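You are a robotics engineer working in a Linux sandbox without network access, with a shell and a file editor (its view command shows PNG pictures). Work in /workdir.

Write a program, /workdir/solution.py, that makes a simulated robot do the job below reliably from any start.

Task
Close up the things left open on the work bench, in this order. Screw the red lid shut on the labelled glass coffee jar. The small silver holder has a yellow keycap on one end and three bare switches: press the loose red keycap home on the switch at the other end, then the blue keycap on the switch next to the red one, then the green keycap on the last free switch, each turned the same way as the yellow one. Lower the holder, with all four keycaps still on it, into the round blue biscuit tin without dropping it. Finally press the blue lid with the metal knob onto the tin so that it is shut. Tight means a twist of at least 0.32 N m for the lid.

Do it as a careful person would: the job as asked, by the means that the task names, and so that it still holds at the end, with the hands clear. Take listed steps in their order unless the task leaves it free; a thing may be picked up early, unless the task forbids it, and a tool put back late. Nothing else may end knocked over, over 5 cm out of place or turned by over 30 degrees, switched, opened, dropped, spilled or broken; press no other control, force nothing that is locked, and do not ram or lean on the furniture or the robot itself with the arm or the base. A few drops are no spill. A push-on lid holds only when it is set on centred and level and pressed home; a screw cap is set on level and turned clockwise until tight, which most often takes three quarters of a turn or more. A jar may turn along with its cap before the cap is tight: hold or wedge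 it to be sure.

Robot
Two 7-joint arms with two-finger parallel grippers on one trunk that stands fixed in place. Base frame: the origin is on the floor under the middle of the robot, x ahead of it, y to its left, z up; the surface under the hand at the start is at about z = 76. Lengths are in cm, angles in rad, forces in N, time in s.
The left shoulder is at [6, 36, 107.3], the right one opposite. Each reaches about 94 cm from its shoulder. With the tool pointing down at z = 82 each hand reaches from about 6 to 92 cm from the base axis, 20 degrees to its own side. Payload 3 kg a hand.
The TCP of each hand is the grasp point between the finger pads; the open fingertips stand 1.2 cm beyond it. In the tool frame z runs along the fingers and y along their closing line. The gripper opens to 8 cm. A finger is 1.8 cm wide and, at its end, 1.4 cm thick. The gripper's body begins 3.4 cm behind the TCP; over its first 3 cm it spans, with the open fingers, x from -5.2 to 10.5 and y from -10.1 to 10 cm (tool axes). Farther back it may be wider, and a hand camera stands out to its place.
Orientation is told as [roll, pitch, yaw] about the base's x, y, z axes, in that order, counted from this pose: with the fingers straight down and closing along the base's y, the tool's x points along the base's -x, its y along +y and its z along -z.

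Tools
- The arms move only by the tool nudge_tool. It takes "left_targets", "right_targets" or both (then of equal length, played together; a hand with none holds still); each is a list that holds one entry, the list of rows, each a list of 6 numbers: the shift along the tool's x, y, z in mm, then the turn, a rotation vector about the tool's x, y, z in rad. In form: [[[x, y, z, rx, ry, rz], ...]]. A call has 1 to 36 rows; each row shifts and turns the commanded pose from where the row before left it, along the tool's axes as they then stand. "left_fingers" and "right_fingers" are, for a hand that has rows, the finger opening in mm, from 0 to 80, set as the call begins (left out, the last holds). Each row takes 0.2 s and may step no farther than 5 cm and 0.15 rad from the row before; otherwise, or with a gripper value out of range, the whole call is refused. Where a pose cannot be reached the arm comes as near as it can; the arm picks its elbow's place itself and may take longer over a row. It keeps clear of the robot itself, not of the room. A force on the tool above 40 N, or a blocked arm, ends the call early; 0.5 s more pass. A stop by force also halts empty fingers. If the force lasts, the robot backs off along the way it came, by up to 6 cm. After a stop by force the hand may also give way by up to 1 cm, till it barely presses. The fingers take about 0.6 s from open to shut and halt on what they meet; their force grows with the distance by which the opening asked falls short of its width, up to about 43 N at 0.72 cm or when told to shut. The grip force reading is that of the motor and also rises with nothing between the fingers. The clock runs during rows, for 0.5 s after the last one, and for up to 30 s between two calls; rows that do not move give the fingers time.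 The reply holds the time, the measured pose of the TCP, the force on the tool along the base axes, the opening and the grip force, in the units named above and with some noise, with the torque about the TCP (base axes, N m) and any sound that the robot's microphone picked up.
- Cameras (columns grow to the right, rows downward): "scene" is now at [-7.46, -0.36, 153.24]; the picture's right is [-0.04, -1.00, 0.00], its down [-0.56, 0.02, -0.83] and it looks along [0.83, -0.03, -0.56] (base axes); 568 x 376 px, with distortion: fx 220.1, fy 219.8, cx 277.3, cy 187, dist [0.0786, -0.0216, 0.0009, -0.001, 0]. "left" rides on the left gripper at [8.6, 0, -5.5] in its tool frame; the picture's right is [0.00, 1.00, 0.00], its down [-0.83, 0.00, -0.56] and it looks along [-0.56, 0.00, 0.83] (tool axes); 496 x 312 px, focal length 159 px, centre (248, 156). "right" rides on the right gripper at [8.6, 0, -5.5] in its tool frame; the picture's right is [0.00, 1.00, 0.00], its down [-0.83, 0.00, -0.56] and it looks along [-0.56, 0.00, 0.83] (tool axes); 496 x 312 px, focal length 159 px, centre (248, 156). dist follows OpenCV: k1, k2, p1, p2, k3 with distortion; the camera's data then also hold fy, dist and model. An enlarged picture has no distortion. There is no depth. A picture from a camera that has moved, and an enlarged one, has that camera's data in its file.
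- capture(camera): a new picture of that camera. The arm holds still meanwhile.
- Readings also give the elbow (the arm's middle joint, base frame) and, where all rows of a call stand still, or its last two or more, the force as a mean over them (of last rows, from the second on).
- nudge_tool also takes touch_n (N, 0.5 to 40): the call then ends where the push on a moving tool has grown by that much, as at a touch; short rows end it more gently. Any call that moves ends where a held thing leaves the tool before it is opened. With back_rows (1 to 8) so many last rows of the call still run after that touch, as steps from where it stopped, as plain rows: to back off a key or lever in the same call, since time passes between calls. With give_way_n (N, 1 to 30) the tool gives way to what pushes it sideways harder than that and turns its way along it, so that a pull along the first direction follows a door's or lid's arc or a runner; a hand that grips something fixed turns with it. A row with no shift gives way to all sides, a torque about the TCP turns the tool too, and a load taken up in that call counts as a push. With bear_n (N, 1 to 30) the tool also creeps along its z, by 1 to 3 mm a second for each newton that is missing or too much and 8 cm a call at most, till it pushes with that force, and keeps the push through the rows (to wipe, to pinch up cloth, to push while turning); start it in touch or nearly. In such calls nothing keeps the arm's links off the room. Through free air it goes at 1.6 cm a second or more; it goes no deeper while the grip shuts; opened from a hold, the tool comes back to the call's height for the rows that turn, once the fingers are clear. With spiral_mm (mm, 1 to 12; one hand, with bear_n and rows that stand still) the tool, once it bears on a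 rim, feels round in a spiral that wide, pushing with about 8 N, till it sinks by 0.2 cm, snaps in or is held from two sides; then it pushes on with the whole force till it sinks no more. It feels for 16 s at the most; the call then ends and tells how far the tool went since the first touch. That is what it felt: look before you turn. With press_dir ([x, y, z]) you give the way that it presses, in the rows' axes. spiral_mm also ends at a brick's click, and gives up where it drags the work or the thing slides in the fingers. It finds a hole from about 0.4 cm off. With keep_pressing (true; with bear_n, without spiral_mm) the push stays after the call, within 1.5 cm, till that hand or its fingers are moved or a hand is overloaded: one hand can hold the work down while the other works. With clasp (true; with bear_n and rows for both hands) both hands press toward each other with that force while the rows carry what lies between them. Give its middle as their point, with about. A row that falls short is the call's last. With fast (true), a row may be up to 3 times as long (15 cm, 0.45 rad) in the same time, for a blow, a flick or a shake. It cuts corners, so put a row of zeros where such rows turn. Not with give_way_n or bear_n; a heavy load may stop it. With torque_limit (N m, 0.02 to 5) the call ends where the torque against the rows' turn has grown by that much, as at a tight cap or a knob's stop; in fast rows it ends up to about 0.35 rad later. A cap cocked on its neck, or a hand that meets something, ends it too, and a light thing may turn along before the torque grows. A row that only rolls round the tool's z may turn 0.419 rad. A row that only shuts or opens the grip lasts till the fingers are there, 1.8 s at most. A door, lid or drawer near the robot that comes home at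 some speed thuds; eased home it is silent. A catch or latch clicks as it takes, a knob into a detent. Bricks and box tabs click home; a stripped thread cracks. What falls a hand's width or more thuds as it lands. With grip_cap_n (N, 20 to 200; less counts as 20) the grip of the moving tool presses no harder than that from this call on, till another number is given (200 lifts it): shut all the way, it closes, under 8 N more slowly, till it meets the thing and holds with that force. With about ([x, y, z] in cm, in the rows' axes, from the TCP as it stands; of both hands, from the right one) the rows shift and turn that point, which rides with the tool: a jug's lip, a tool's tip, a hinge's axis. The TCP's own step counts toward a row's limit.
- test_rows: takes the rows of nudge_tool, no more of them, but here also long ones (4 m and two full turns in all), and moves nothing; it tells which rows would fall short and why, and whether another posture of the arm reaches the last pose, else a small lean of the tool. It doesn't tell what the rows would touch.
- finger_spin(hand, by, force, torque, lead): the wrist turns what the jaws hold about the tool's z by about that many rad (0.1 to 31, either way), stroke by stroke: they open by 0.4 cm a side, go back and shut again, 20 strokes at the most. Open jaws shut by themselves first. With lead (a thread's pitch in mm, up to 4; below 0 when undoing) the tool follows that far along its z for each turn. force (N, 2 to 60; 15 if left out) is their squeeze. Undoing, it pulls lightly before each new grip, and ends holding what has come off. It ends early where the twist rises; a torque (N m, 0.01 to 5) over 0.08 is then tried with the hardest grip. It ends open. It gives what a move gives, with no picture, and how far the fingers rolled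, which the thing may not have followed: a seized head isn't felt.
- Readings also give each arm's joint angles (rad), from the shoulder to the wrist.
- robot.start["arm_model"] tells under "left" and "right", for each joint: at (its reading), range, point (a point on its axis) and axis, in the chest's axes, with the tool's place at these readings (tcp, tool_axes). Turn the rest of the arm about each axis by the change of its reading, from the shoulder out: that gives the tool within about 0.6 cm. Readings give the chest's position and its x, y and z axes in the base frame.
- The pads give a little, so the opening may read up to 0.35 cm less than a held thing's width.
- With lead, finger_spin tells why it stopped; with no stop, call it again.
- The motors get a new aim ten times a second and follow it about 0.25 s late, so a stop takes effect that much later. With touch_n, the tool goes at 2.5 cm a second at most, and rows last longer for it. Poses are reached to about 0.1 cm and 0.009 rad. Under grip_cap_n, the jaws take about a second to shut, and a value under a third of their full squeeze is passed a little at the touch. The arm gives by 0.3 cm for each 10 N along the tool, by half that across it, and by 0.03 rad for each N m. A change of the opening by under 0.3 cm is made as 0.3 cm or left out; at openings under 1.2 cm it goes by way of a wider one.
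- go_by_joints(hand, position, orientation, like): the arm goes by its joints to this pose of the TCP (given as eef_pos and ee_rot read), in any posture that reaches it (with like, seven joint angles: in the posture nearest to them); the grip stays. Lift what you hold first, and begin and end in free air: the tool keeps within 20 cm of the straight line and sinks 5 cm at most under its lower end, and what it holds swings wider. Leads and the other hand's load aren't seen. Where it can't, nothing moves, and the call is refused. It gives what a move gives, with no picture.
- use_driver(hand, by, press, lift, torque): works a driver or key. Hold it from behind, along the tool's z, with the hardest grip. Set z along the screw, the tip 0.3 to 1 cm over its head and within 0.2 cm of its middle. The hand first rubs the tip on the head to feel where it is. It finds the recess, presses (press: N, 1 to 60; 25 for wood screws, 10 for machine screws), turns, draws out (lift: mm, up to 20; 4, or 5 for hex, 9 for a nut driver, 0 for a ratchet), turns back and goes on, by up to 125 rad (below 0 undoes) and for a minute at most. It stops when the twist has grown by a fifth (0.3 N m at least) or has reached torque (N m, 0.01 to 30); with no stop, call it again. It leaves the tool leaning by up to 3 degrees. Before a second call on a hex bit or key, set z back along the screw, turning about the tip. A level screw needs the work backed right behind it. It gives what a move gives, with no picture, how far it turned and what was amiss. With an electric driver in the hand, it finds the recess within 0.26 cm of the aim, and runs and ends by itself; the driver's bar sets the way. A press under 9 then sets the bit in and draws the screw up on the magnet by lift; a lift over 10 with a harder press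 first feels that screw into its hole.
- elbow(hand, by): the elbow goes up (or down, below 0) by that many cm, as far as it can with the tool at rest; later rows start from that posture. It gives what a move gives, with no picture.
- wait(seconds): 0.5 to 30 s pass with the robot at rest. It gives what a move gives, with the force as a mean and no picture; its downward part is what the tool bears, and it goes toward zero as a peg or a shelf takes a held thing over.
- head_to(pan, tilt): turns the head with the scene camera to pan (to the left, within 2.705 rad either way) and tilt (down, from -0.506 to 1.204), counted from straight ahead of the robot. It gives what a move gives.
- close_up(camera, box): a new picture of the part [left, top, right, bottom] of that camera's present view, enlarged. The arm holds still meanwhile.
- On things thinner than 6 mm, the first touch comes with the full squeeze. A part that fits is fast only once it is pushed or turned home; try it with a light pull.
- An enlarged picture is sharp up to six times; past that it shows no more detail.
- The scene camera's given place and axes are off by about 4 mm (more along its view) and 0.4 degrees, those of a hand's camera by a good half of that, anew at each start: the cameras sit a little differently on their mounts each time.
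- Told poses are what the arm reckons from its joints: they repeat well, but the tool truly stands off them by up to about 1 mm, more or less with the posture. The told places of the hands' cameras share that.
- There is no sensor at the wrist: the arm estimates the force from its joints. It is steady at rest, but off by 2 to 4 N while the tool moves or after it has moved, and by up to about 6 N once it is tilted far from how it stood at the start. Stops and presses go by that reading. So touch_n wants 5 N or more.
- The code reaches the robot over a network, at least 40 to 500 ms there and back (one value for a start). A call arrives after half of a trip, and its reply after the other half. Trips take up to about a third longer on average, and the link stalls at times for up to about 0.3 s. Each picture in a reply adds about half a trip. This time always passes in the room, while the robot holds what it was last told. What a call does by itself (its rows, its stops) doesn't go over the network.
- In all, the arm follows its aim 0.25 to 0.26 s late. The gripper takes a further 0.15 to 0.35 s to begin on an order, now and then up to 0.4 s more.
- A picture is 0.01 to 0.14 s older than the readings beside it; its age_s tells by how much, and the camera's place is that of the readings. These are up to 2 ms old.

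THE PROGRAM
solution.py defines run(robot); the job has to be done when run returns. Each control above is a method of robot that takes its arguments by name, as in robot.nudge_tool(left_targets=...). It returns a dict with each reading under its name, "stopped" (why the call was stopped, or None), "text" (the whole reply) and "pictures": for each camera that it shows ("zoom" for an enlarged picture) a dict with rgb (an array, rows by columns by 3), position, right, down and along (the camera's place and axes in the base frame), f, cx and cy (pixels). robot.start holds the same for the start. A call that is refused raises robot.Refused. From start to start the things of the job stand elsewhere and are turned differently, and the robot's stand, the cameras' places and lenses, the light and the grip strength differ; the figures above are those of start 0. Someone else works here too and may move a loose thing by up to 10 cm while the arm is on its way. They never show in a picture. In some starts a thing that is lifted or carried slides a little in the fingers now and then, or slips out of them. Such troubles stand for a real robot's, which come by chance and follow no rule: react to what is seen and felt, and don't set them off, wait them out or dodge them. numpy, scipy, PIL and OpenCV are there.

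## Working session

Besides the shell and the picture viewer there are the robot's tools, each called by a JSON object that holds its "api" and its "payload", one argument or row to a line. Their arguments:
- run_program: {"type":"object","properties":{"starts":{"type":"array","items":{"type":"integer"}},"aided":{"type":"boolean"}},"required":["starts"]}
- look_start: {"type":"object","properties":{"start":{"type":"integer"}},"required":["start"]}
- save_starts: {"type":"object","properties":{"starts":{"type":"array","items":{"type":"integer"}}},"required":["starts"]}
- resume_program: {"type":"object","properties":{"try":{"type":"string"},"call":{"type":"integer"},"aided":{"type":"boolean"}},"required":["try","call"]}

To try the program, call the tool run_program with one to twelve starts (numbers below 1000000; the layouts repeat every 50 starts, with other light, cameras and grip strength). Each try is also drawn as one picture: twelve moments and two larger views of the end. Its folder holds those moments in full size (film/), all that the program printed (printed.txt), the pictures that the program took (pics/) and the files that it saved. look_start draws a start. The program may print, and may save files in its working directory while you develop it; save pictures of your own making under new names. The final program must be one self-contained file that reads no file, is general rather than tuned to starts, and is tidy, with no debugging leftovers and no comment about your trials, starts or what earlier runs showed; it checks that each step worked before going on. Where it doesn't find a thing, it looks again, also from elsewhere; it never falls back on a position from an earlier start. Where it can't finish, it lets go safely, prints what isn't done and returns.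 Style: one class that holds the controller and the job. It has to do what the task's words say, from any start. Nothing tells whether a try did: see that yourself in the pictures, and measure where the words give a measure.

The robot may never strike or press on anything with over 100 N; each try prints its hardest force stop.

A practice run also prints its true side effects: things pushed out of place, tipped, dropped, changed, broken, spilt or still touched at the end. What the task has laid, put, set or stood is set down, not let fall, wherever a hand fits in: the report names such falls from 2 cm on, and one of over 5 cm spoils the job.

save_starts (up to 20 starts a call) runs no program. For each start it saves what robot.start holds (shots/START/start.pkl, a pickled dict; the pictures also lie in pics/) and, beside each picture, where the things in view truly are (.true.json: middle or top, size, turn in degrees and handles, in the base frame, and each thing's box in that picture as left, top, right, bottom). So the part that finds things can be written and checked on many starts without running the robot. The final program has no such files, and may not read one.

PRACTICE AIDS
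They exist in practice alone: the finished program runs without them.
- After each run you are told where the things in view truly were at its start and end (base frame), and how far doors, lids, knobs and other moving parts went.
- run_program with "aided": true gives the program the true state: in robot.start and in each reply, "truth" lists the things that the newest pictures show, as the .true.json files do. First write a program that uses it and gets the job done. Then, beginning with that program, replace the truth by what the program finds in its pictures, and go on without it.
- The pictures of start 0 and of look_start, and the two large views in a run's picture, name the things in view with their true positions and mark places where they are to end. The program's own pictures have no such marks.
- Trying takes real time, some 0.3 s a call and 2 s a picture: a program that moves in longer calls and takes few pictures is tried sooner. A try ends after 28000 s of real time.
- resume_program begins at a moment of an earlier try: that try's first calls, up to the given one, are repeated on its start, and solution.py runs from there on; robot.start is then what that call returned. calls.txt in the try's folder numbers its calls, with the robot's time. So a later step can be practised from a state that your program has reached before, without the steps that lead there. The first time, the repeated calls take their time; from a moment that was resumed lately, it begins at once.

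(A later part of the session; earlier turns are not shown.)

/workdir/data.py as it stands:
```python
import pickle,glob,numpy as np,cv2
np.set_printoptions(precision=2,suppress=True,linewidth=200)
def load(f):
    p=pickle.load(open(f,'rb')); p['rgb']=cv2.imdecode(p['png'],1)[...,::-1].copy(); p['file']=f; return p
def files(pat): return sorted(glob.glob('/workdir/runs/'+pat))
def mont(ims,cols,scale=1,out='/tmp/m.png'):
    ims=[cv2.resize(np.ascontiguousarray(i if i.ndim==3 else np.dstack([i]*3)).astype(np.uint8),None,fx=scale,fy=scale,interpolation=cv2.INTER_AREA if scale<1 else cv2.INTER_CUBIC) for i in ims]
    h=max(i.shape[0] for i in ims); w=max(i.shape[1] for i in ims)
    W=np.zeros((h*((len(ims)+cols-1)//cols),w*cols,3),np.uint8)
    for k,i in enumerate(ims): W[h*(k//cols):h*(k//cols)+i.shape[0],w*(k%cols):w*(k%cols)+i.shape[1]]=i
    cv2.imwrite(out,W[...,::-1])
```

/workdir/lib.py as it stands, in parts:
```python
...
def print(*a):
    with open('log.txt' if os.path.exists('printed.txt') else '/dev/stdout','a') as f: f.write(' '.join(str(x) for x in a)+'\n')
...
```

{"api": "run_program", "payload": {
  "starts": [39,32],
  "aided": true
}}

```text
start 39: the program ran to its end; ended at 633 s after 350 calls; force stops 0; side effects: none; picture: runs/045_start39/film.png
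truly, at the start (base frame, cm): coffee jar middle [53.9, 46.9, 84.1], turned -155.0 degrees; keycap holder middle [66.5, 4.5, 77.0], turned -11.0 degrees; biscuit tin middle [65.0, -22.0, 80.2], turned -90.0 degrees; microfibre cloth middle [90.9, 32.4, 127.0], its own corners [[77.4, 49.3, 122.8], [77.9, 17.1, 122.3], [106.2, 16.1, 127.4], [106.4, 48.5, 127.3]], 94% lying open; test button middle [70.0, 31.2, 78.1], slid to -0.0 (shut 0.0, open 0.2); cell tester middle [70.0, 29.0, 77.8], turned -90.0 degrees; charger switch middle [72.0, 41.6, 78.9], turned to 10.0 degrees (shut 10.0, open -10.0); red keycap middle [64.0, 15.0, 76.5], turned 0.0 degrees; lid middle [45.5, -11.0, 77.7], turned -90.0 degrees; blue keycap middle [56.0, 15.0, 76.5], turned 0.0 degrees; lid middle [44.0, 19.0, 77.3], turned -90.0 degrees; power bank box middle [87.8, 4.4, 136.5], turned -69.0 degrees; cell charger middle [77.0, 45.0, 78.1], turned -90.0 degrees; rechargeable cell middle [85.9, 31.8, 76.9], turned 7.0 degrees; rechargeable cell middle [86.2, 28.9, 76.9], turned 7.0 degrees; rechargeable cell middle [85.5, 34.7, 76.9], turned 7.0 degrees
truly, at the end (base frame, cm): coffee jar middle [53.8, 46.9, 84.1], turned -154.0 degrees; keycap holder middle [62.9, -25.3, 77.4], turned -45.0 degrees; biscuit tin middle [65.6, -21.6, 80.2], turned -90.0 degrees; lid middle [53.8, 46.9, 91.3], turned 110.0 degrees; cross screwdriver middle [40.0, -60.0, 77.5], turned -90.0 degrees; spare blue thumb stick middle [52.2, -54.0, 81.1], turned to 0.0 degrees (shut 0.0, open 22.0); spare orange thumb stick middle [52.2, -59.7, 81.1], turned to 0.0 degrees (shut 0.0, open 22.0); spare direction pad middle [53.1, -52.1, 80.3], slid to -0.0 (shut 0.0, open 0.2); game controller middle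 [50.9, -57.0, 78.2], turned -90.0 degrees; kitchen scale tare button middle [63.4, -57.5, 77.9], slid to -0.0 (shut 0.0, open 0.2)
truly, parts that move: test button slides from 0 (shut) to 2 (open) mm: -0 at the start, -0 to -0 on the way, -0 at the end; charger switch turns from 10 (shut) to -10 (open) degrees: 10 at the start, 10 to 10 on the way, 10 at the end; spare blue thumb stick turns from 0 (shut) to 22 (open) degrees: 0 at the start, 0 to 0 on the way, 0 at the end; spare orange thumb stick turns from 0 (shut) to 22 (open) degrees: 0 at the start, 0 to 0 on the way, 0 at the end; spare direction pad slides from 0 (shut) to 2 (open) mm: -0 at the start, -0 to -0 on the way, -0 at the end; spare back bumper slides from 0 (shut) to 1 (open) mm: -0 at the start, -0 to -0 on the way, -0 at the end; kitchen scale tare button slides from 0 (shut) to 2 (open) mm: -0 at the start, -0 to -0 on the way, -0 at the end; spare brake trigger slides from 0 (shut) to 4 (open) mm: -0 at the start, -0 to -0 on the way, -0 at the end

start 32: the program ran to its end; ended at 2168 s after 1018 calls; force stops 0; side effects: none; picture: runs/045_start32/film.png
truly, at the start (base frame, cm): coffee jar middle [51.0, 7.3, 84.1], turned -145.0 degrees; keycap holder middle [68.3, 8.3, 77.0], turned 3.0 degrees; biscuit tin middle [70.0, -22.0, 80.2], turned -90.0 degrees; lid middle [50.5, -11.0, 77.7], turned -90.0 degrees; lid middle [49.0, 19.0, 77.3], turned -90.0 degrees; blue keycap middle [61.0, 15.0, 76.5], turned 0.0 degrees; yellow keycap middle [72.2, 8.5, 78.5], turned 3.0 degrees; red keycap middle [69.0, 15.0, 76.5], turned 0.0 degrees; power bank box middle [92.8, 4.4, 136.5], turned -69.0 degrees
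truly, at the end (base frame, cm): coffee jar middle [48.2, 5.4, 84.1], turned -136.0 degrees; keycap holder middle [68.2, 6.9, 77.0], turned 2.0 degrees; biscuit tin middle [70.0, -22.0, 80.2], turned -90.0 degrees; cross screwdriver middle [45.0, -60.0, 77.5], turned -90.0 degrees; game controller middle [55.9, -57.0, 78.2], turned -90.0 degrees
truly, parts that move: spare blue thumb stick turns from 0 (shut) to 22 (open) degrees: 0 at the start, 0 to 0 on the way, 0 at the end; spare orange thumb stick turns from 0 (shut) to 22 (open) degrees: 0 at the start, 0 to 0 on the way, 0 at the end; spare direction pad slides from 0 (shut) to 2 (open) mm: -0 at the start, -0 to -0 on the way, -0 at the end; charger switch turns from 10 (shut) to -10 (open) degrees: 10 at the start, 10 to 10 on the way, 10 at the end; test button slides from 0 (shut) to 2 (open) mm: -0 at the start, -0 to -0 on the way, -0 at the end; spare back bumper slides from 0 (shut) to 1 (open) mm: -0 at the start, -0 to -0 on the way, -0 at the end; tester bay spring slides from 0 (shut) to 3 (open) mm: -0 at the start, -0 to -0 on the way, -0 at the end; left dock contact slides from 0 (shut) to 2 (open) mm: -0 at the start, -0 to -0 on the way, -0 at the end
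trouble: the holder cannot be taken
trouble: the holder cannot be taken
trouble: the holder cannot be taken
trouble: the holder cannot be taken
trouble: the holder cannot be taken
trouble: the holder cannot be taken
not done: lowering the holder into the tin
not done: shutting the tin
not done: standing the jar back
```

```bash
cd /workdir; python chk.py 045; grep -n -E "TROUBLE|PRINT|DRIFT|FOUND" runs/045_start32/log.txt | cut -c1-250; grep -n -E "TROUBLE|PRINT|DRIFT|FOUND" runs/045_start39/log.txt | cut -c1-250
```

```text
045_start32 r -3.9/1.5/0 b -1.3/1.5/-2 g 1.3/1.5/0 y 3.9/1.5/0 Htilt 0 Tz -0.18,-0.09 snaps 3 presses 3 putback 5 other set()
045_start39 r -4.0/1.5/0 b -1.3/1.5/0 g 1.3/1.5/0 y 3.8/1.5/0 Htilt 0 Tz -0.21,0.05 snaps 4 presses 4 putback 4 other set()
49:      FOUND ['jar [-0.03  0.28] yaw 0.000 tilt 0', 'red lid [0.   0.25] yaw 0.000 tilt 0', 'tin [ 0.  -0.5] yaw 0.000 tilt 0', 'blue lid [ 0.  -0.5] yaw 0.000 tilt 0', 'holder [-0.55 -0.05] yaw -0.052 tilt 0', 'red keycap [-0.25 -0.25] yaw 0.000 t
75:PRINT done: finding the things
84:PRINT done: reading the yellow keycap
149:PRINT done: screwing the jar shut
252:PRINT done: fitting the red keycap
314:PRINT done: fitting the blue keycap
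494:PRINT done: fitting the green keycap
649:TROUBLE Trouble('the holder cannot be taken') 
650:PRINT trouble: the holder cannot be taken
695:      FOUND ['jar [-0.09  0.06] yaw 0.000 tilt 0', 'tin [ 0.25 -0.25] yaw 0.000 tilt 0', 'blue lid [ 0.25 -0.5 ] yaw 0.000 tilt 0', 'holder [-0.7  0.1] yaw -0.035 tilt 0']
848:TROUBLE Trouble('the holder cannot be taken') 
849:PRINT trouble: the holder cannot be taken
893:      FOUND ['jar [0.07 0.27] yaw 0.000 tilt 0', 'tin [-0.25 -0.25] yaw 0.000 tilt 0', 'blue lid [ 0.25 -0.25] yaw 0.000 tilt 0', 'holder [-0.45  0.1 ] yaw -0.035 tilt 0']
1073:TROUBLE Trouble('the holder cannot be taken') 
1074:PRINT trouble: the holder cannot be taken
1117:      FOUND ['jar [0.04 0.16] yaw 0.000 tilt 0', 'tin [ 0.25 -0.5 ] yaw 0.000 tilt 0', 'blue lid [ 0.25 -0.5 ] yaw 0.000 tilt 0', 'holder [-0.45  0.1 ] yaw -0.035 tilt 0']
1272:TROUBLE Trouble('the holder cannot be taken') 
1273:PRINT trouble: the holder cannot be taken
1317:      FOUND ['jar [-0.02  0.1 ] yaw 0.000 tilt 0', 'tin [ 0.  -0.5] yaw 0.000 tilt 0', 'blue lid [ 0.  -0.5] yaw 0.000 tilt 0', 'holder [-0.7  0.1] yaw -0.035 tilt 0']
1497:TROUBLE Trouble('the holder cannot be taken') 
1498:PRINT trouble: the holder cannot be taken
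1541:      FOUND ['jar [-0.04  0.09] yaw 0.000 tilt 0', 'tin [ 0.25 -0.25] yaw 0.000 tilt 0', 'blue lid [ 0.  -0.5] yaw 0.000 tilt 0', 'holder [-0.45  0.1 ] yaw -0.035 tilt 0']
1696:TROUBLE Trouble('the holder cannot be taken') 
1697:PRINT trouble: the holder cannot be taken
1701:PRINT not done: lowering the holder into the tin
1702:PRINT not done: shutting the tin
1703:PRINT not done: standing the jar back
48:      FOUND ['jar [-0.08 -0.06] yaw 0.000 tilt 0', 'red lid [-0.25  0.  ] yaw 0.000 tilt 0', 'tin [-0.5 -0.5] yaw 0.000 tilt 0', 'blue lid [-0.5  -0.25] yaw 0.000 tilt 0', 'holder [-0.5  -0.25] yaw 0.017 tilt 0', 'blue keycap [0. 0.] yaw 0.000 til
76:PRINT done: finding the things
85:PRINT done: reading the yellow keycap
150:PRINT done: screwing the jar shut
221:PRINT done: fitting the red keycap
292:PRINT done: fitting the blue keycap
457:PRINT done: fitting the green keycap
496:PRINT done: lowering the holder into the tin
522:PRINT done: shutting the tin
523:PRINT done: standing the jar back
```

```bash
cd /workdir; sed -n 490,560p runs/045_start32/log.txt | sed 's/  */ /g' | cut -c1-220
```

```text
324 656.6 l press<press_home<put_on_switch [69.62 7.12 80.23 -3.1 0. -0. ] F [-1.8, 3.2, 9.6] Tz 0.13 g 0.0 18.5 
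325 658.4 l press<press_home<put_on_switch [69.61 7.14 80.13 -3.1 0. 0. ] F [-2.5, 2.1, 12.4] Tz 0.12 g 0.0 17.9 ['heard: snap']
326 659.8 l press<press_home<put_on_switch [69.62 7.14 80.14 -3.1 0. 0. ] F [1.3, 0.6, 4.6] Tz 0.12 g 0.0 18.0 
327 661.4 l press_home<put_on_switch<fit_keycap [69.55 7.19 82.69 -3.1 0. -0. ] F [-0.6, 0.6, -0.2] Tz 0.03 g 0.0 18.3 
PRINT done: fitting the green keycap
328 668.5 l travel<park<travel [ 32.89 55.79 108.1 0. -0.01 0. ] F [-0.6, 0.9, 1.6] Tz -0.15 g 0.0 17.8 
329 669.5 l settle<travel<park [ 32.98 55.93 107.96 -0. -0. 0. ] F [-0.1, 0.1, 0.8] Tz -0.12 g 0.0 17.4 
330 674.2 r travel<look_into_tin<holder_is_in_tin [ 74.09 -22.56 97.48 0. 0. 0. ] F [-0.5, -0.7, -0.7] Tz 0.09 g 2.85 0.1 
331 close_up right tin
 locate Q 0.83 [ 70. -22.07 76. 0. 0. 0. ]
 ERR right tin [-0. -0.07] yaw 0.000 tilt 0 seen 0.0 76.0 [76.0, 84.5]
 blob red 0.0
332 682.0 r travel<fetch<pack_holder [69.6 7.14 84.86 3.18 0.26 0. ] F [0.7, -1.0, -0.2] Tz 0.09 g 5.85 0.0 
333 close_up right holder
 locate Q 0.64 [68.22 6.9 76. 0.03 0. 0. ]
 blob yellow 2.4
 ERR right holder [0.02 0. ] yaw -0.008 tilt 0 seen 0.0 76.0 [76.0, 77.9]
334 684.9 r take<fetch<pack_holder [69.57 6.81 84.9 3.17 0.26 0. ] F [0.2, -0.1, 0.0] Tz 0.05 g 5.85 0.1 
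335 689.0 r lower<take<fetch [70.02 7.13 79.57 3.16 0.28 -0.01] F [0.2, -0.4, -0.2] Tz 0.14 g 5.85 0.0 ['the right forearm leant on something, up to 45 N', 'hardest press of base, trunk or arm so far: 44 N', 'stopped in 
336 691.1 r take<fetch<pack_holder [69.38 6.93 84.88 3.16 0.26 0. ] F [1.1, -1.6, -1.2] Tz 0.07 g 5.85 0.0 ['the right forearm leant on something, up to 8 N', 'hardest press of base, trunk or arm so far: 44 N']
337 close_up right holder
 locate Q 0.67 [68.2 6.94 76. 0.03 0. 0. ]
 blob yellow 2.4
 ERR right holder [-0. 0.04] yaw -0.006 tilt 0 seen 0.0 76.0 [76.0, 77.9]
338 694.6 r travel<fetch<pack_holder [69.38 6.92 84.87 3.17 0.26 0. ] F [0.9, -1.2, -1.4] Tz 0.1 g 5.85 0.0 ['hardest press of base, trunk or arm so far: 44 N']
339 close_up right holder
 locate Q 0.63 [68.2 6.91 76. 0.03 0. 0. ]
 blob yellow 2.4
 ERR right holder [0. 0.01] yaw -0.006 tilt 0 seen 0.0 76.0 [76.0, 77.9]
340 697.5 r take<fetch<pack_holder [69.39 6.92 84.87 3.17 0.26 0. ] F [0.7, -1.1, -1.7] Tz 0.1 g 5.85 0.0 ['hardest press of base, trunk or arm so far: 44 N']
341 701.6 r lower<take<fetch [69.97 7.14 79.6 3.17 0.27 -0.01] F [-0.8, -0.8, -0.3] Tz 0.16 g 5.85 0.1 ['the right forearm leant on something, up to 46 N', 'hardest press of base, trunk or arm so far: 46 N', 'stopped in 
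342 703.6 r take<fetch<pack_holder [69.4 6.97 84.86 3.18 0.26 0. ] F [0.7, -0.8, 0.0] Tz 0.2 g 5.85 0.0 ['the right forearm leant on something, up to 6 N', 'hardest press of base, trunk or arm so far: 46 N']
343 close_up right holder
 locate Q 0.65 [68.09 6.92 76. 0.03 0. 0. ]
 blob yellow 2.4
 ERR right holder [-0.11 0.02] yaw -0.007 tilt 0 seen 0.0 76.0 [76.0, 77.9]
344 707.0 r travel<fetch<pack_holder [69.29 6.97 84.82 3.18 0.26 0. ] F [0.7, -1.1, -0.2] Tz 0.16 g 5.85 0.0 ['hardest press of base, trunk or arm so far: 46 N']
345 close_up right holder
 locate Q 0.61 [68.14 6.92 76. 0.03 0. 0. ]
 blob yellow 2.4
 ERR right holder [-0.06 0.02] yaw -0.006 tilt 0 seen 0.0 76.0 [76.0, 77.9]
346 709.9 r take<fetch<pack_holder [69.29 6.97 84.81 3.18 0.26 0. ] F [0.7, -1.4, -0.1] Tz 0.17 g 5.85 0.0 ['hardest press of base, trunk or arm so far: 46 N']
347 714.0 r lower<take<fetch [69.89 7.14 79.69 3.17 0.27 -0.01] F [0.9, -2.0, 0.1] Tz 0.14 g 5.85 0.0 ['the right forearm leant on something, up to 43 N', 'hardest press of base, trunk or arm so far: 46 N', 'stopped in r
348 716.0 r take<fetch<pack_holder [69.24 6.95 84.93 3.17 0.26 0. ] F [0.6, -1.1, -0.5] Tz 0.19 g 5.85 0.1 ['the right forearm leant on something, up to 4 N', 'hardest press of base, trunk or arm so far: 46 N']
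349 close_up right holder
 locate Q 0.59 [68.24 6.92 76. 0.03 0. 0. ]
 blob yellow 2.4
 ERR right holder [0.04 0.02] yaw -0.007 tilt 0 seen 0.0 76.0 [76.0, 77.9]
350 719.3 r travel<fetch<pack_holder [69.37 6.97 84.91 3.17 0.26 0. ] F [0.2, -1.9, -1.1] Tz 0.15 g 5.85 0.0 ['hardest press of base, trunk or arm so far: 46 N']
351 close_up right holder
 locate Q 0.62 [68.22 6.93 76. 0.03 0. 0. ]
 blob yellow 2.4
 ERR right holder [0.02 0.03] yaw -0.007 tilt 0 seen 0.0 76.0 [76.0, 77.9]
352 721.9 r take<fetch<pack_holder [69.36 6.97 84.91 3.17 0.26 0. ] F [0.3, -2.0, -1.1] Tz 0.15 g 5.85 0.0 ['hardest press of base, trunk or arm so far: 46 N']
353 726.0 r lower<take<fetch [69.87 7.33 79.65 3.16 0.27 -0.01] F [0.4, -0.7, -0.3] Tz 0.16 g 5.85 0.1 ['the right forearm leant on something, up to 53 N', 'hardest press of base, trunk or arm so far: 53 N', 'stopped in 
354 728.0 r take<fetch<pack_holder [69.44 6.88 85. 3.17 0.26 -0. ] F [0.1, -1.2, 0.0] Tz 0.18 g 5.85 0.1 ['hardest press of base, trunk or arm so far: 53 N']
355 close_up right holder
 locate Q 0.63 [68.2 6.91 76. 0.03 0. 0. ]
 blob yellow 2.4
 ERR right holder [0. 0.01] yaw -0.007 tilt 0 seen 0.0 76.0 [76.0, 77.9]
356 731.2 r travel<fetch<pack_holder [69.44 6.88 85. 3.16 0.26 -0. ] F [-0.3, -1.6, -0.1] Tz 0.19 g 5.85 0.0 ['hardest press of base, trunk or arm so far: 53 N']
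357 close_up right holder
 locate Q 0.62 [68.21 6.91 76. 0.03 0. 0. ]
 blob yellow 2.4
 ERR right holder [0.01 0.01] yaw -0.007 tilt 0 seen 0.0 76.0 [76.0, 77.9]
358 733.9 r take<fetch<pack_holder [69.44 6.88 85. 3.17 0.26 -0. ] F [-0.1, -1.3, -0.3] Tz 0.18 g 5.85 0.1 ['hardest press of base, trunk or arm so far: 53 N']
359 738.0 r lower<take<fetch [69.93 7. 79.57 3.16 0.27 -0.01] F [0.4, -1.0, -0.6] Tz 0.17 g 5.85 0.0 ['the right forearm leant on something, up to 46 N', 'hardest press of base, trunk or arm so far: 53 N', 'stopped in ro
360 740.0 r take<fetch<pack_holder [69.41 7.03 85.04 3.17 0.26 0. ] F [1.0, -0.7, -1.3] Tz 0.04 g 5.85 0.0 ['hardest press of base, trunk or arm so far: 53 N']
361 close_up right holder
 locate Q 0.62 [68.22 6.93 76. 0.03 0. 0. ]
 blob yellow 2.4
```

```bash
cd /workdir; sed -n 292,400p runs/045_start39/log.txt | sed 's/  */ /g' | cut -c1-190 | grep -v -E "blob|read_letter|locate"
```

```text
PRINT done: fitting the blue keycap
203 393.8 l travel<inspect<fit_keycap [63.78 -5.25 81.1 -0.78 -0. -0. ] F [0.2, -0.1, 1.7] Tz 0.05 g 2.81 0.1 
204 close_up left green keycap
 ERR left green keycap [-0.01 -0.13] yaw -0.004 tilt 0 seen 0.0 76.0 [76.0, 76.9]
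206 close_up left green keycap
 ERR left green keycap [-0.02 -0.14] yaw 0.002 tilt 0 seen 0.0 76.0 [76.0, 76.9]
208 401.0 l lower<take<fetch [64. -5.12 77.55 -1.57 0. -0. ] F [0.4, -0.3, 0.5] Tz 0.12 g 2.81 0.1 
209 402.2 l set_fingers<pinch_keycap<take [64. -5.12 77.55 -1.57 0. -0. ] F [0.4, -0.1, 0.4] Tz 0.12 g 1.99 0.1 
210 404.2 l pinch_keycap<take<fetch [64.03 -5.13 77.23 -1.57 0. 0. ] F [-2.7, 1.2, 6.3] Tz 0.08 g 1.97 0.1 
211 405.2 l pinch_keycap<take<fetch [64.02 -5.13 77.24 -1.57 0. -0. ] F [-1.2, -0.2, 3.0] Tz 0.11 g 1.97 0.0 
212 406.8 l set_fingers<pinch_keycap<take [64. -5.14 77.24 -1.57 0. 0. ] F [2.2, -0.8, 2.3] Tz 0.05 g 1.63 11.8 
213 408.4 l pinch_keycap<take<fetch [63.95 -5.13 77.72 -1.57 0. 0. ] F [1.4, -0.5, -0.4] Tz 0.1 g 1.63 11.0 
214 close_up left heldgreen keycap
 INHAND green keycap q 1.00 [-0.04 -0.03 0. ] roll -0.099 ('true', array([0. , 0.03, 0.72]), 6)
217 413.8 l set_fingers<open_hand<let_go [63.97 -5.17 77.27 -0.79 0. 0. ] F [1.2, -0.3, 1.1] Tz 0.02 g 2.83 0.0 
219 close_up left green keycap
 ERR left green keycap [-0.02 -0.13] yaw -0.001 tilt 0 seen 0.0 76.0 [76.0, 76.9]
220 417.3 l travel<inspect<fit_keycap [63.95 -5.12 81.12 -0.79 0. 0. ] F [0.8, -1.6, 0.9] Tz 0.08 g 2.83 0.0 
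221 close_up left green keycap
 ERR left green keycap [-0. -0.16] yaw -0.001 tilt 0 seen 0.0 76.0 [76.0, 76.9]
222 421.2 l travel<fetch<fit_keycap [63.97 -5.15 81.74 -2.17 0. -0. ] F [1.6, -1.1, -0.4] Tz 0.04 g 2.83 0.0 
223 close_up left green keycap
 ERR left green keycap [-0.05 -0.16] yaw -0.006 tilt 0 seen 0.0 76.0 [76.0, 76.9]
224 422.4 l take<fetch<fit_keycap [63.98 -5.15 81.74 -2.18 0. -0. ] F [1.9, -1.0, -0.6] Tz 0.07 g 2.83 0.0 
225 425.0 l lower<take<fetch [63.96 -5.18 77.54 -2.18 0. -0. ] F [-1.0, -0.9, 1.9] Tz 0.08 g 2.83 0.1 
226 426.4 l set_fingers<pinch_keycap<take [63.96 -5.18 77.54 -2.18 0. -0. ] F [-1.0, -0.8, 1.9] Tz 0.08 g 1.92 0.0 
227 428.4 l pinch_keycap<take<fetch [63.95 -5.21 77.23 -2.18 0. 0. ] F [-4.4, 1.5, 9.8] Tz 0.01 g 1.92 0.1 
228 429.4 l pinch_keycap<take<fetch [63.95 -5.21 77.24 -2.18 0. 0. ] F [-2.1, -0.3, 4.7] Tz 0.02 g 1.92 0.1 
229 431.0 l set_fingers<pinch_keycap<take [63.94 -5.21 77.24 -2.18 0. 0. ] F [-1.3, -0.8, 4.8] Tz 0.02 g 1.63 12.2 
230 432.6 l pinch_keycap<take<fetch [63.92 -5.2 77.71 -2.18 0. 0. ] F [-0.3, -1.3, 1.8] Tz 0.0 g 1.63 12.5 
231 433.8 l lower<put_back<fetch [63.9 -5.19 77.32 -2.18 0. 0. ] F [0.4, -1.4, 2.0] Tz -0.05 g 1.63 12.7 ([64.1, -4.8, 76.6], 1) 
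232 435.4 l set_fingers<open_hand<let_go [63.9 -5.19 77.32 -2.18 0. 0. ] F [0.4, -1.4, 2.0] Tz -0.05 g 2.83 0.1 
233 437.0 l let_go<put_back<fetch [63.94 -5.15 81.32 -2.18 0. 0. ] F [0.8, -1.3, 1.7] Tz 0.11 g 2.83 0.0 
234 close_up left green keycap
 ERR left green keycap [-0.1 -0.08] yaw 0.002 tilt 0 seen 0.0 76.0 [76.0, 76.9]
235 438.9 l travel<fetch<fit_keycap [63.98 -4.88 81.67 -2.18 0. 0. ] F [0.7, -1.7, 1.0] Tz 0.15 g 2.83 0.1 
236 close_up left green keycap
 ERR left green keycap [-0.08 -0.12] yaw 0.001 tilt 0 seen 0.0 76.0 [76.0, 76.9]
237 439.9 l take<fetch<fit_keycap [63.97 -4.88 81.67 -2.18 0. 0. ] F [0.6, -1.8, 0.9] Tz 0.15 g 2.83 0.1 
238 442.5 l lower<take<fetch [64.02 -4.87 77.51 -2.18 0. -0. ] F [2.0, -1.3, 2.0] Tz 0.11 g 2.83 0.0 
239 443.9 l set_fingers<pinch_keycap<take [63.99 -4.89 77.47 -2.18 0. 0. ] F [1.5, -1.4, 2.1] Tz 0.14 g 1.92 0.1 
240 445.9 l pinch_keycap<take<fetch [64. -4.92 77.23 -2.18 0. 0. ] F [-2.5, 1.2, 9.9] Tz 0.12 g 1.94 0.3 
241 446.9 l pinch_keycap<take<fetch [64.01 -4.93 77.23 -2.18 0. 0. ] F [0.3, -1.0, 4.5] Tz 0.12 g 1.92 0.0 
242 448.7 l set_fingers<pinch_keycap<take [64.02 -4.93 77.23 -2.18 0. 0. ] F [0.4, -1.3, 4.8] Tz 0.15 g 1.66 12.3 
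243 450.3 l pinch_keycap<take<fetch [63.98 -4.92 77.65 -2.18 0. 0. ] F [0.1, -1.4, 2.3] Tz 0.01 g 1.66 12.2 
244 close_up left heldgreen keycap
 INHAND green keycap q 0.90 [ 0.04 0.08 -0.12] roll 0.227 ('true', array([ 0.05, -0.1 , 0.55]), 13)
245 454.5 l travel<hover_over_switch<put_on_switch [67.79 4.01 80.72 -3.31 -0. 0. ] F [1.5, -2.0, 0.8] Tz 0.07 g 1.63 12.2 ([68.0, 4.1, 80.1], 13) 
246 close_up left holder
 ERR left holder [-0.02 -0.09] yaw 0.004 tilt 0 seen 0.0 76.0 [76.0, 77.9]
247 close_up left heldgreen keycap
 INHAND green keycap q 0.94 [-0.07 0.16 -0.02] roll 0.229 ('true', array([ 0.17, -0.01, 0.62]), 13)
248 456.1 l put_on_switch<fit_keycap<_run_code [67.71 3.93 79.75 -3.31 -0. 0. ] F [1.4, -2.0, 1.3] Tz 0.0 g 1.63 11.9 ([67.9, 4.0, 79.2], 13) 
249 456.9 l settle<put_on_switch<fit_keycap [67.73 3.84 79.73 -3.32 -0. 0. ] F [0.6, -2.2, 1.2] Tz 0.08 g 1.63 11.8 ([67.9, 3.9, 79.2], 13) 
250 457.8 l settle<put_on_switch<fit_keycap [67.76 3.91 79.75 -3.32 -0. 0. ] F [0.6, -2.3, 1.2] Tz 0.02 g 1.63 12.0 ([67.9, 4.0, 79.2], 13) 
251 459.8 l put_on_switch<fit_keycap<_run_code [67.85 3.83 79.13 -3.32 -0. 0. ] F [-0.3, -0.4, 4.3] Tz -0.01 g 1.63 11.8 ([68.0, 3.9, 78.6], 11) 
252 461.2 l set_fingers<put_on_switch<fit_keycap [67.82 3.86 78.91 -3.31 0. 0. ] F [0.3, 0.4, 1.3] Tz -0.02 g 2.64 0.0 
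253 462.2 l press_home<put_on_switch<fit_keycap [67.77 3.89 80.92 -3.31 0. 0. ] F [-0.1, -0.9, 0.2] Tz -0.02 g 2.64 0.2 
254 464.2 l press_home<put_on_switch<fit_keycap [67.77 3.88 80.94 -3.31 0. 0. ] F [-0.3, -1.0, 0.3] Tz -0.01 g 0.0 28.9 
255 466.2 l press_home<put_on_switch<fit_keycap [67.79 3.88 80.12 -3.31 0. 0. ] F [-0.5, -0.2, 2.3] Tz 0.1 g 0.0 29.0 
256 468.2 l press<press_home<put_on_switch [67.85 3.82 80.07 -3.31 0. 0. ] F [-0.3, -0.1, 9.8] Tz 0.09 g 0.0 29.0 
257 469.8 l press<press_home<put_on_switch [67.93 3.81 80.06 -3.31 0.01 0. ] F [-1.1, 0.4, 14.8] Tz 0.09 g 0.0 29.6 
258 471.4 l press<press_home<put_on_switch [68. 3.75 80.03 -3.31 0.01 0. ] F [-0.5, -0.2, 17.9] Tz 0.08 g 0.0 29.7 
259 473.0 l press<press_home<put_on_switch [67.87 3.81 80.09 -3.31 0. 0. ] F [0.2, -0.3, 5.4] Tz 0.09 g 0.0 29.1 
260 474.2 l press_home<put_on_switch<fit_keycap [67.75 3.92 82.6 -3.31 0. 0. ] F [-0.5, -1.0, -0.3] Tz 0.12 g 0.0 28.9 
261 475.5 l travel<inspect<fit_keycap [67.8 3.93 82.97 -3.31 0. 0. ] F [-0.8, -1.6, -0.3] Tz 0.01 g 2.81 0.1 
262 close_up left green keycap
 ERR left green keycap [-0.09 -0.06] yaw -0.012 tilt 0 seen 0.0 77.92 [77.9, 78.9]
263 482.7 l travel<fetch<fit_keycap [67.92 3.67 83.25 -0.19 -0. -0.01] F [1.5, -0.1, 0.5] Tz 0.09 g 2.81 0.1 
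264 close_up left green keycap
```

```bash
cd /workdir; cat kin.py; ls runs/045_start32/film; sed -n 400,457p runs/045_start39/log.txt | sed 's/  */ /g' | cut -c1-190 | grep -v -E "blob|read_letter|locate"; grep -l "leant" runs/*/log.txt
```

```text
from lib import *
from scipy.optimize import least_squares
st=pickle.load(open('/workdir/shots/0/start.pkl','rb'))
CH=np.array(st['chest position'])
def fk(h,q):
    m=st['arm_model'][h]
    R=np.eye(3);t=np.zeros(3);pts=[];axs=[]
    for a,p,q0,qi in zip(m['axis'],m['point'],m['at'],q):
        a=np.array(a)/np.linalg.norm(a);p=np.array(p)
        pts.append(R@p+t+CH);axs.append(R@a)
        Ri=Rot.from_rotvec(a*(qi-q0)).as_matrix()
        t=R@(p-Ri@p)+t;R=R@Ri
    return R@np.array(m['tcp'])+t+CH,R@np.array(m['tool_axes']).T,np.array(pts),np.array(axs)
def ik(h,p,R,q0):
    rg=np.array(st['arm_model'][h]['range'])
    def f(q):
        P,Q,_,_=fk(h,q)
        return np.r_[P-p,20*Rot.from_matrix(R.T@Q).as_rotvec(),.02*(q-q0)]
    s=least_squares(f,np.clip(q0,rg[:,0]+.11,rg[:,1]-.11),bounds=(rg[:,0]+.1,rg[:,1]-.1))
    return s.x,np.linalg.norm(s.fun[:6])
def side(yaw,pitch,up=True):
    z=np.array([np.cos(yaw)*np.cos(pitch),np.sin(yaw)*np.cos(pitch),-np.sin(pitch)])
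    x=np.array([0,0,1.])-z*z[2];x/=np.linalg.norm(x)
    if not up:x=-x
    return np.array([x,np.cross(z,x),z]).T
00_0s.png
01_54s.png
02_117s.png
03_199s.png
04_311s.png
05_478s.png
06_770s.png
07_957s.png
08_1182s.png
09_1460s.png
10_1800s.png
11_2168s.png
 ERR left green keycap [-0.04 -0.05] yaw 0.023 tilt 0 seen 0.0 77.92 [77.9, 78.9]
265 483.7 l take<fetch<fit_keycap [67.93 3.68 83.26 -0.15 0. -0. ] F [0.6, -1.2, 0.0] Tz 0.16 g 2.81 0.0 
266 486.3 l lower<take<fetch [67.95 3.68 79.12 -0.15 -0. -0. ] F [0.0, -1.4, 2.1] Tz 0.19 g 2.81 0.0 
267 487.7 l set_fingers<pinch_keycap<take [67.94 3.69 79.12 -0.15 -0. -0. ] F [0.0, -1.4, 1.9] Tz 0.19 g 1.99 0.1 
268 489.7 l pinch_keycap<take<fetch [67.98 3.65 78.82 -0.15 -0. -0. ] F [-3.5, -0.1, 9.8] Tz 0.2 g 2.02 0.8 
269 490.7 l pinch_keycap<take<fetch [67.98 3.66 78.83 -0.15 0. -0. ] F [-1.4, -1.2, 4.7] Tz 0.19 g 1.99 0.2 
270 492.3 l set_fingers<pinch_keycap<take [68. 3.69 78.83 -0.15 0. 0. ] F [-1.1, -0.9, 4.4] Tz 0.13 g 1.63 12.5 
271 493.9 l pinch_keycap<take<fetch [67.98 3.63 79.28 -0.14 0. -0. ] F [0.6, -0.7, 1.1] Tz 0.04 g 1.63 11.9 
272 close_up left heldgreen keycap
 INHAND green keycap q 1.00 [ 0.02 -0.12 0.03] roll -0.000 ('true', array([ 0.02, -0.1 , 0.48]), 0)
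273 495.3 l lower<put_back<fetch [68.02 3.6 79. -0.15 -0. -0. ] F [0.1, -0.4, 3.5] Tz 0.12 g 1.63 11.9 ([68.0, 3.6, 78.6], 0) 
274 496.9 l set_fingers<open_hand<let_go [68.01 3.63 78.84 -0.15 -0. -0. ] F [0.0, 0.1, 1.4] Tz 0.13 g 2.83 0.0 
275 498.5 l let_go<put_back<fetch [68. 3.67 82.86 -0.15 -0. -0. ] F [0.7, -1.3, 2.1] Tz 0.06 g 2.83 0.0 
276 close_up left green keycap
 ERR left green keycap [ 0.05 -0.08] yaw 0.011 tilt 0 seen 0.0 77.92 [78.1, 79.0]
277 500.8 l travel<fetch<fit_keycap [68.04 3.47 83.24 -0.15 -0. -0. ] F [-0.4, -2.0, 2.3] Tz 0.05 g 2.83 0.1 
278 close_up left green keycap
 ERR left green keycap [ 0.08 -0.07] yaw 0.006 tilt 0 seen 0.0 77.92 [78.1, 79.0]
279 502.2 l take<fetch<fit_keycap [68.13 3.51 83.25 -0.15 -0. -0. ] F [-0.3, -1.7, 2.7] Tz -0.02 g 2.83 0.0 
280 504.8 l lower<take<fetch [68.13 3.52 79.03 -0.15 -0. -0. ] F [0.6, -1.2, 0.2] Tz 0.01 g 2.83 0.0 
281 505.6 l settle<take<fetch [68.05 3.52 79.16 -0.15 -0. -0. ] F [0.4, -1.7, 0.8] Tz 0.07 g 2.83 0.1 
282 507.0 l set_fingers<pinch_keycap<take [68.04 3.52 79.15 -0.15 -0. -0. ] F [0.3, -1.7, 0.8] Tz 0.06 g 1.94 0.2 
283 509.0 l pinch_keycap<take<fetch [68.08 3.46 78.82 -0.15 -0. 0. ] F [-2.5, 0.6, 6.8] Tz -0.01 g 1.94 0.4 
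284 510.1 l pinch_keycap<take<fetch [68.08 3.46 78.83 -0.15 -0. 0. ] F [-0.8, -0.3, 3.4] Tz 0.01 g 1.94 0.6 
285 511.6 l set_fingers<pinch_keycap<take [68.09 3.49 78.82 -0.15 0. 0. ] F [-0.7, 0.0, 3.7] Tz -0.02 g 1.63 12.5 
286 513.2 l pinch_keycap<take<fetch [68.08 3.53 79.29 -0.15 0. 0. ] F [-0.5, -0.9, 1.4] Tz -0.18 g 1.63 11.5 
287 close_up left heldgreen keycap
 INHAND green keycap q 0.97 [ 0.13 -0.11 -0.18] roll -0.058 ('true', array([ 0.04, -0.01, 0.19]), 3)
288 515.5 l travel<hover_over_switch<put_on_switch [67.74 3.88 80.48 -0.17 -0. -0. ] F [0.0, -0.8, 2.6] Tz 0.09 g 1.63 11.1 ([67.7, 3.9, 80.2], 3) 
289 close_up left holder
 ERR left holder [ 0.04 -0.11] yaw 0.004 tilt 0 seen 0.0 76.0 [76.0, 77.9]
290 close_up left heldgreen keycap
 INHAND green keycap q 1.00 [-0.04 -0.08 -0.07] roll -0.056 ('true', array([-0.01, -0.07, 0.28]), 3)
291 517.1 l put_on_switch<fit_keycap<_run_code [67.78 3.7 79.47 -0.17 -0. -0. ] F [0.2, -0.3, 2.2] Tz 0.09 g 1.63 11.7 ([67.7, 3.7, 79.2], 3) 
292 518.0 l settle<put_on_switch<fit_keycap [67.87 3.62 79.47 -0.17 -0. 0. ] F [0.5, -1.2, 1.5] Tz -0.01 g 1.63 12.5 ([67.8, 3.7, 79.2], 3) 
293 518.8 l settle<put_on_switch<fit_keycap [67.85 3.64 79.5 -0.17 -0. -0. ] F [0.4, -1.1, 1.3] Tz 0.07 g 1.63 12.2 ([67.8, 3.7, 79.3], 3) 
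294 520.8 l put_on_switch<fit_keycap<_run_code [67.85 3.69 78.83 -0.17 -0. 0. ] F [0.0, -0.5, 5.7] Tz 0.07 g 1.63 11.5 ([67.8, 3.7, 78.6], 3) 
295 522.4 l set_fingers<put_on_switch<fit_keycap [67.84 3.67 78.83 -0.18 -0. 0. ] F [-1.6, -0.4, 6.1] Tz 0.02 g 2.64 0.1 
296 523.6 l press_home<put_on_switch<fit_keycap [67.78 3.68 80.95 -0.18 -0. 0. ] F [0.6, -0.7, 0.6] Tz 0.12 g 2.64 0.1 
297 525.6 l press_home<put_on_switch<fit_keycap [67.79 3.67 80.97 -0.18 -0. 0. ] F [0.5, -0.6, 0.8] Tz 0.11 g 0.0 29.5 
298 527.6 l press_home<put_on_switch<fit_keycap [67.83 3.65 80.27 -0.18 -0. -0. ] F [-1.1, -0.3, 5.6] Tz 0.09 g 0.0 28.8 
299 529.2 l press<press_home<put_on_switch [67.87 3.64 80.25 -0.18 -0.01 -0. ] F [-3.4, -0.3, 11.1] Tz 0.1 g 0.0 29.2 
300 530.8 l press<press_home<put_on_switch [67.86 3.61 80.16 -0.18 -0.01 -0. ] F [-5.5, 2.0, 15.2] Tz -0.03 g 0.0 28.9 ['heard: snap']
301 532.0 l press<press_home<put_on_switch [67.84 3.62 80.17 -0.18 -0.01 -0. ] F [0.0, -1.1, 5.1] Tz -0.04 g 0.0 29.2 
302 533.2 l press_home<put_on_switch<fit_keycap [67.82 3.67 82.61 -0.18 -0. 0. ] F [0.2, 1.0, 1.3] Tz 0.14 g 0.0 29.1 
PRINT done: fitting the green keycap
runs/045_start32/log.txt
```

View /workdir/runs/045_start32/film.png

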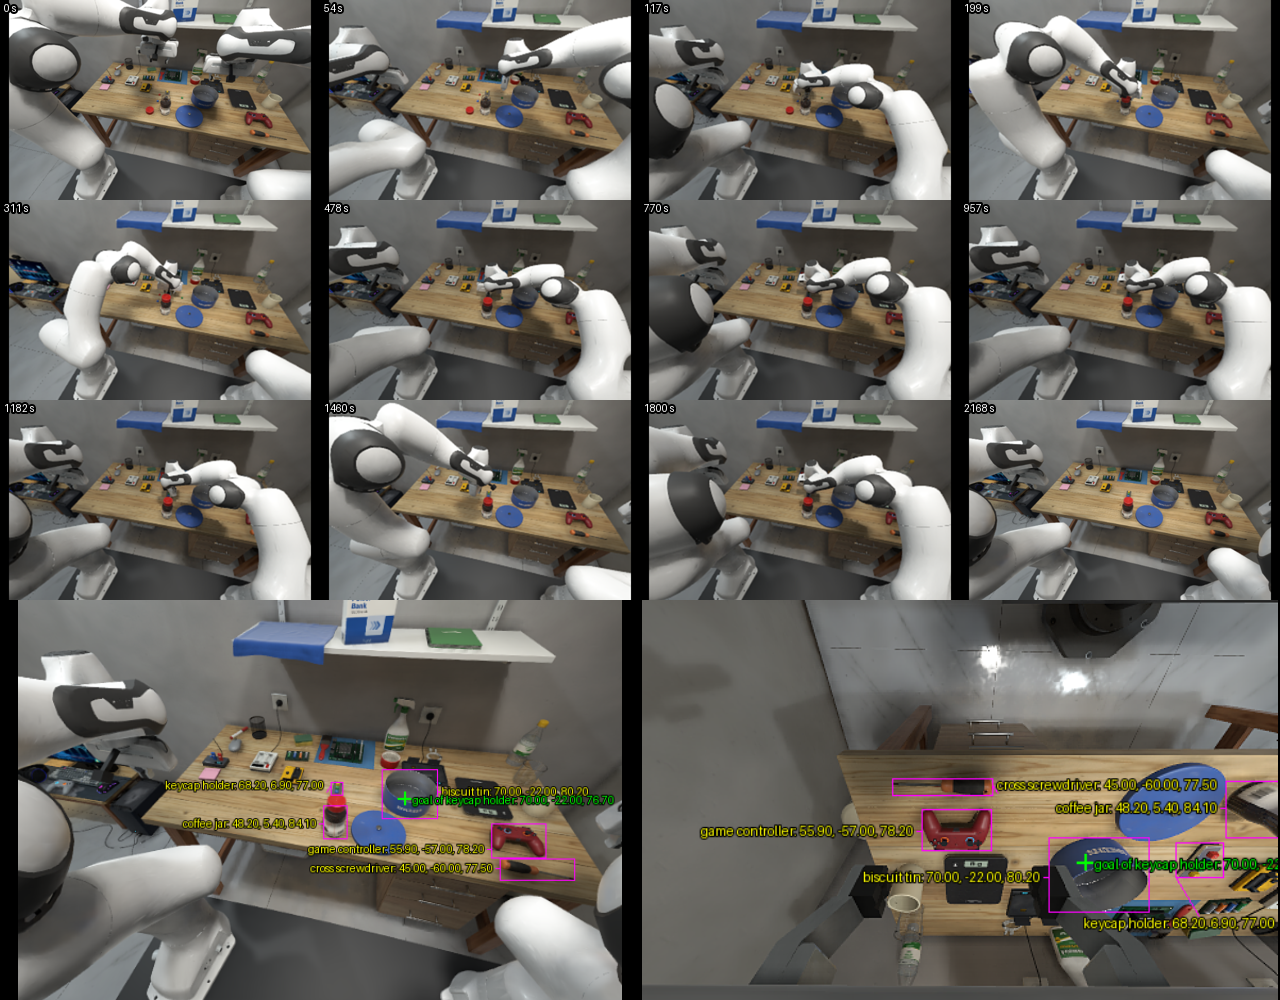

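```bash
cd /workdir; cat > /tmp/a.py <<'E'
import sys; sys.path.insert(0,'/workdir')
import pickle,glob,numpy as np,kin,job
from job import *
np.set_printoptions(precision=2,suppress=True,linewidth=200)
p=pickle.load(open(glob.glob('/workdir/runs/045_start32/p333*')[0],'rb'))
s=p['state']; print(s.keys())
q=s['right_joint angles']; print(q,s['right_eef_pos'],s['right_elbow'],s['chest position'])
P,R,pts,axs=kin.fk('right',q); print(P); print(pts); print(axs)
print(p['places'],p['truth'].get('jar'))
E
python /tmp/a.py; grep -n -E "relocate|set_down" runs/045_start32/log.txt | sed 's/  */ /g' | cut -c1-200 | head -30; grep -c "leant" runs/045_start32/log.txt; grep -h "leant" runs/*/printed.txt | head
```

```text
dict_keys(['stopped', 'clock', 'left_eef_pos', 'left_ee_rot', 'left_contact_force', 'left_torque', 'left_finger_gap', 'left_grasp_force', 'left_joint angles', 'left_elbow', 'right_eef_pos', 'right_ee_rot', 'right_contact_force', 'right_torque', 'right_finger_gap', 'right_grasp_force', 'right_joint angles', 'right_elbow', 'chest position', 'chest axes', 'head pan, tilt', "right joints allow a turn about the tool's z of", 'left_mean force', 'right_mean force', "left joints allow a turn about the tool's z of", 'taken', 'right hand out of reach, approached as far as the arm can', 'left hand out of reach, approached as far as the arm can', '2.05 times; it has an f, cx and cy of its own', '1.97 times; it has an f, cx and cy of its own', '6.00 times; it has an f, cx and cy of its own', '3.22 times; it has an f, cx and cy of its own', '2.07 times; it has an f, cx and cy of its own', '1.96 times; it has an f, cx and cy of its own', 'stopped in row 13 (left hand)', '3.03 times; it has an f, cx and cy of its own', 'stopped in row 21 (left hand)', 'stopped in row 4 (left hand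)', 'stopped in row 6 (left hand)', '2.54 times; it has an f, cx and cy of its own', '5.78 times; it has an f, cx and cy of its own', '1.95 times; it has an f, cx and cy of its own', '1.62 times; it has an f, cx and cy of its own', '2.56 times; it has an f, cx and cy of its own', '5.97 times; it has an f, cx and cy of its own', '5.89 times; it has an f, cx and cy of its own', '5.38 times; it has an f, cx and cy of its own', '1.23 times; it has an f, cx and cy of its own', 'heard', '5.83 times; it has an f, cx and cy of its own', '5.28 times; it has an f, cx and cy of its own', 'stopped in row 3 (right hand)', '5.77 times; it has an f, cx and cy of its own', '1.64 times; it has an f, cx and cy of its own', '1.44 times; it has an f, cx and cy of its own', '2.11 times; it has an f, cx and cy of its own'])
[0.122, 1.012, 0.695, 1.361, -0.967, 0.874, -2.066] [69.6, 7.14, 84.86] [35.3, -27.08, 118.71] [-0.0, 0.0, 107.3]
[69.62  7.14 84.95]
[[  5.99 -36.02 107.31]
 [  5.99 -36.02 107.31]
 [ 32.58 -32.76 124.06]
 [ 35.28 -27.1  118.69]
 [ 60.49  -0.89 103.86]
 [ 60.49  -0.89 103.86]
 [ 67.02   7.07  94.6 ]]
[[ 0.    0.    1.  ]
 [-0.12  0.99  0.  ]
 [ 0.84  0.1   0.53]
 [-0.43  0.72  0.54]
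 [ 0.49  0.69 -0.53]
 [-0.87  0.44 -0.23]
 [ 0.26  0.01 -0.97]]
{'tin': array([ 70.  , -22.07,  76.  ,   0.  ]), 'blue lid': array([ 50.5, -11.5,  76. ,   0. ]), 'holder': array([68.26,  7.18, 76.  ,  0.04]), 'jar': array([47.93,  5.79, 76.  ,  0.53])} {'name': 'coffee jar', 'centre': [48.0, 5.7, 84.1], 'size': [8.0, 8.0, 16.3], 'yaw': -144.0, 'tilt': 0, 'foot_top_z': [76.0, 92.3]}
135:103 267.9 l travel<fetch<relocate [50.9 7.3 99.06 0. -0.01 -0. ] F [0.3, 1.1, 1.1] Tz 0.06 g 7.96 0.1 
139:105 269.4 l take<fetch<relocate [50.96 7.41 99.05 0. -0.01 -0. ] F [0.6, 0.4, 1.9] Tz 0.11 g 7.96 0.1 
142:108 277.9 l travel<set_down<relocate [50.88 7.31 92.41 0.54 0. -0. ] F [0.5, 1.0, -6.3] Tz -0.01 g 6.44 24.2 ([51.0, 7.3, 84.5], 1) 
143:109 280.1 l lower<set_down<relocate [50.95 7.3 92.09 0.54 0. 0. ] F [-0.9, -1.0, -0.7] Tz 0.04 g 6.4 22.8 ([51.1, 7.2, 84.2], 1) ['stopped in row 6 (left hand): the force on the tool changed by as
145:111 283.5 l let_go<set_down<relocate [50.89 7.35 96.04 0.54 0. 0. ] F [-0.7, 1.9, -0.3] Tz -0.08 g 8.0 0.1 
157:115 293.8 l travel<fetch<relocate [68.24 8.45 84.73 0.06 0. 0. ] F [-0.2, 1.6, 0.2] Tz -0.06 g 5.77 0.1 
162:117 295.4 l take<fetch<relocate [68.23 8.45 84.73 0.06 0. 0. ] F [-0.1, 1.5, 0.4] Tz -0.07 g 5.77 0.1 
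167:122 305.2 l travel<set_down<relocate [68.22 7.03 78.28 0.05 0. 0. ] F [1.0, 2.0, -1.0] Tz 0.03 g 4.17 23.7 ([68.3, 7.0, 77.5], 0) 
168:123 307.4 l lower<set_down<relocate [68.22 6.95 77.71 0.05 -0. -0. ] F [0.7, 0.3, -0.6] Tz 0.04 g 4.17 23.9 ([68.3, 6.9, 77.0], 0) ['stopped in row 6 (left hand): the force on the tool changed by 
170:125 311.0 l let_go<set_down<relocate [68.2 6.94 81.7 0.05 -0. -0. ] F [1.6, 0.6, -0.8] Tz -0.1 g 5.77 0.0 
175:127 315.2 l travel<fetch<relocate [50.98 7.28 99.1 0.53 -0. 0. ] F [1.3, 0.7, 0.4] Tz -0.12 g 8.0 0.0 
179:129 316.8 l take<fetch<relocate [51. 7.28 99.09 0.53 -0. 0. ] F [1.0, 0.5, 0.4] Tz -0.13 g 8.0 0.1 
182:132 324.4 l travel<set_down<relocate [49.51 7.29 92.52 0.53 -0. 0. ] F [-0.4, 0.7, -5.0] Tz -0.06 g 6.4 24.3 ([49.5, 7.2, 84.5], 0) 
183:133 326.6 l lower<set_down<relocate [49.5 7.28 92.12 0.53 -0. 0. ] F [1.4, 0.5, -4.1] Tz -0.03 g 6.4 24.1 ([49.5, 7.2, 84.2], 0) ['stopped in row 6 (left hand): the force on the tool changed by as
185:135 330.2 l let_go<set_down<relocate [49.52 7.27 96.1 0.53 -0. 0. ] F [-0.4, 1.5, 1.1] Tz -0.06 g 8.0 0.1 
260:182 416.4 l travel<fetch<relocate [49.5 7.27 99.12 0.53 0. 0. ] F [-1.1, 1.4, 1.8] Tz -0.18 g 8.0 0.1 
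261:183 417.4 l travel<fetch<relocate [49.5 7.28 99.1 0.53 0. 0. ] F [-0.9, 1.5, 2.0] Tz -0.17 g 8.0 0.0 
265:185 419.0 l take<fetch<relocate [49.5 7.28 99.11 0.53 0. 0. ] F [-0.9, 1.6, 1.9] Tz -0.18 g 8.0 0.0 
268:188 426.9 l travel<set_down<relocate [47.98 5.78 92.57 0.53 0. 0. ] F [1.0, 0.3, -5.7] Tz 0.09 g 6.44 24.3 ([48.0, 5.7, 84.7], 0) 
269:189 429.1 l lower<set_down<relocate [47.99 5.81 92.08 0.53 0. 0. ] F [0.3, 1.3, -3.5] Tz 0.17 g 6.44 24.0 ([48.0, 5.7, 84.2], 0) ['stopped in row 6 (left hand): the force on the tool changed by as
271:191 432.7 l let_go<set_down<relocate [47.94 5.81 96.05 0.53 0. 0. ] F [0.6, 1.5, 0.6] Tz 0.08 g 8.0 0.0 
322:223 492.3 r travel<fetch<relocate [68.99 -5.02 81.78 -1.23 0. -0. ] F [1.3, -0.6, 0.2] Tz 0.01 g 2.81 0.0 
329:225 493.9 r take<fetch<relocate [68.99 -5.02 81.78 -1.23 0. -0. ] F [1.5, -0.4, 0.4] Tz 0.01 g 2.81 0.1 
345:236 513.7 r travel<fetch<relocate [69.16 -5.16 81.72 -0.99 0. -0. ] F [0.5, 0.0, -1.0] Tz 0.2 g 2.85 0.1 
352:238 515.3 r take<fetch<relocate [69.17 -5.17 81.73 -0.98 0. -0. ] F [0.1, 0.1, -0.8] Tz 0.15 g 2.85 0.0 
368:249 534.3 r travel<fetch<relocate [69.14 -5.15 81.74 -0.97 0. -0. ] F [0.3, -0.2, -1.3] Tz -0.07 g 2.85 0.0 
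375:251 535.9 r take<fetch<relocate [69.13 -5.15 81.74 -0.96 0. -0. ] F [1.0, 0.1, -1.5] Tz -0.02 g 2.85 0.0 
384:259 549.5 r travel<set_down<relocate [69.08 -5.1 77.72 -0.96 -0. -0. ] F [0.5, -1.0, -1.6] Tz -0.01 g 1.64 6.6 ([69.0, -5.2, 77.0], 8) 
385:260 551.2 r lower<set_down<relocate [69.1 -5.17 77.31 -0.96 -0. -0. ] F [1.1, -1.0, 0.4] Tz 0.07 g 1.64 7.2 ([69.1, -5.2, 76.6], 8) ['stopped in row 3 (right hand): the force on the tool changed b
387:262 554.7 r let_go<set_down<relocate [69.07 -5.17 81.26 -0.96 -0. -0. ] F [0.5, -0.1, -1.2] Tz 0.09 g 2.85 0.0 
130
```

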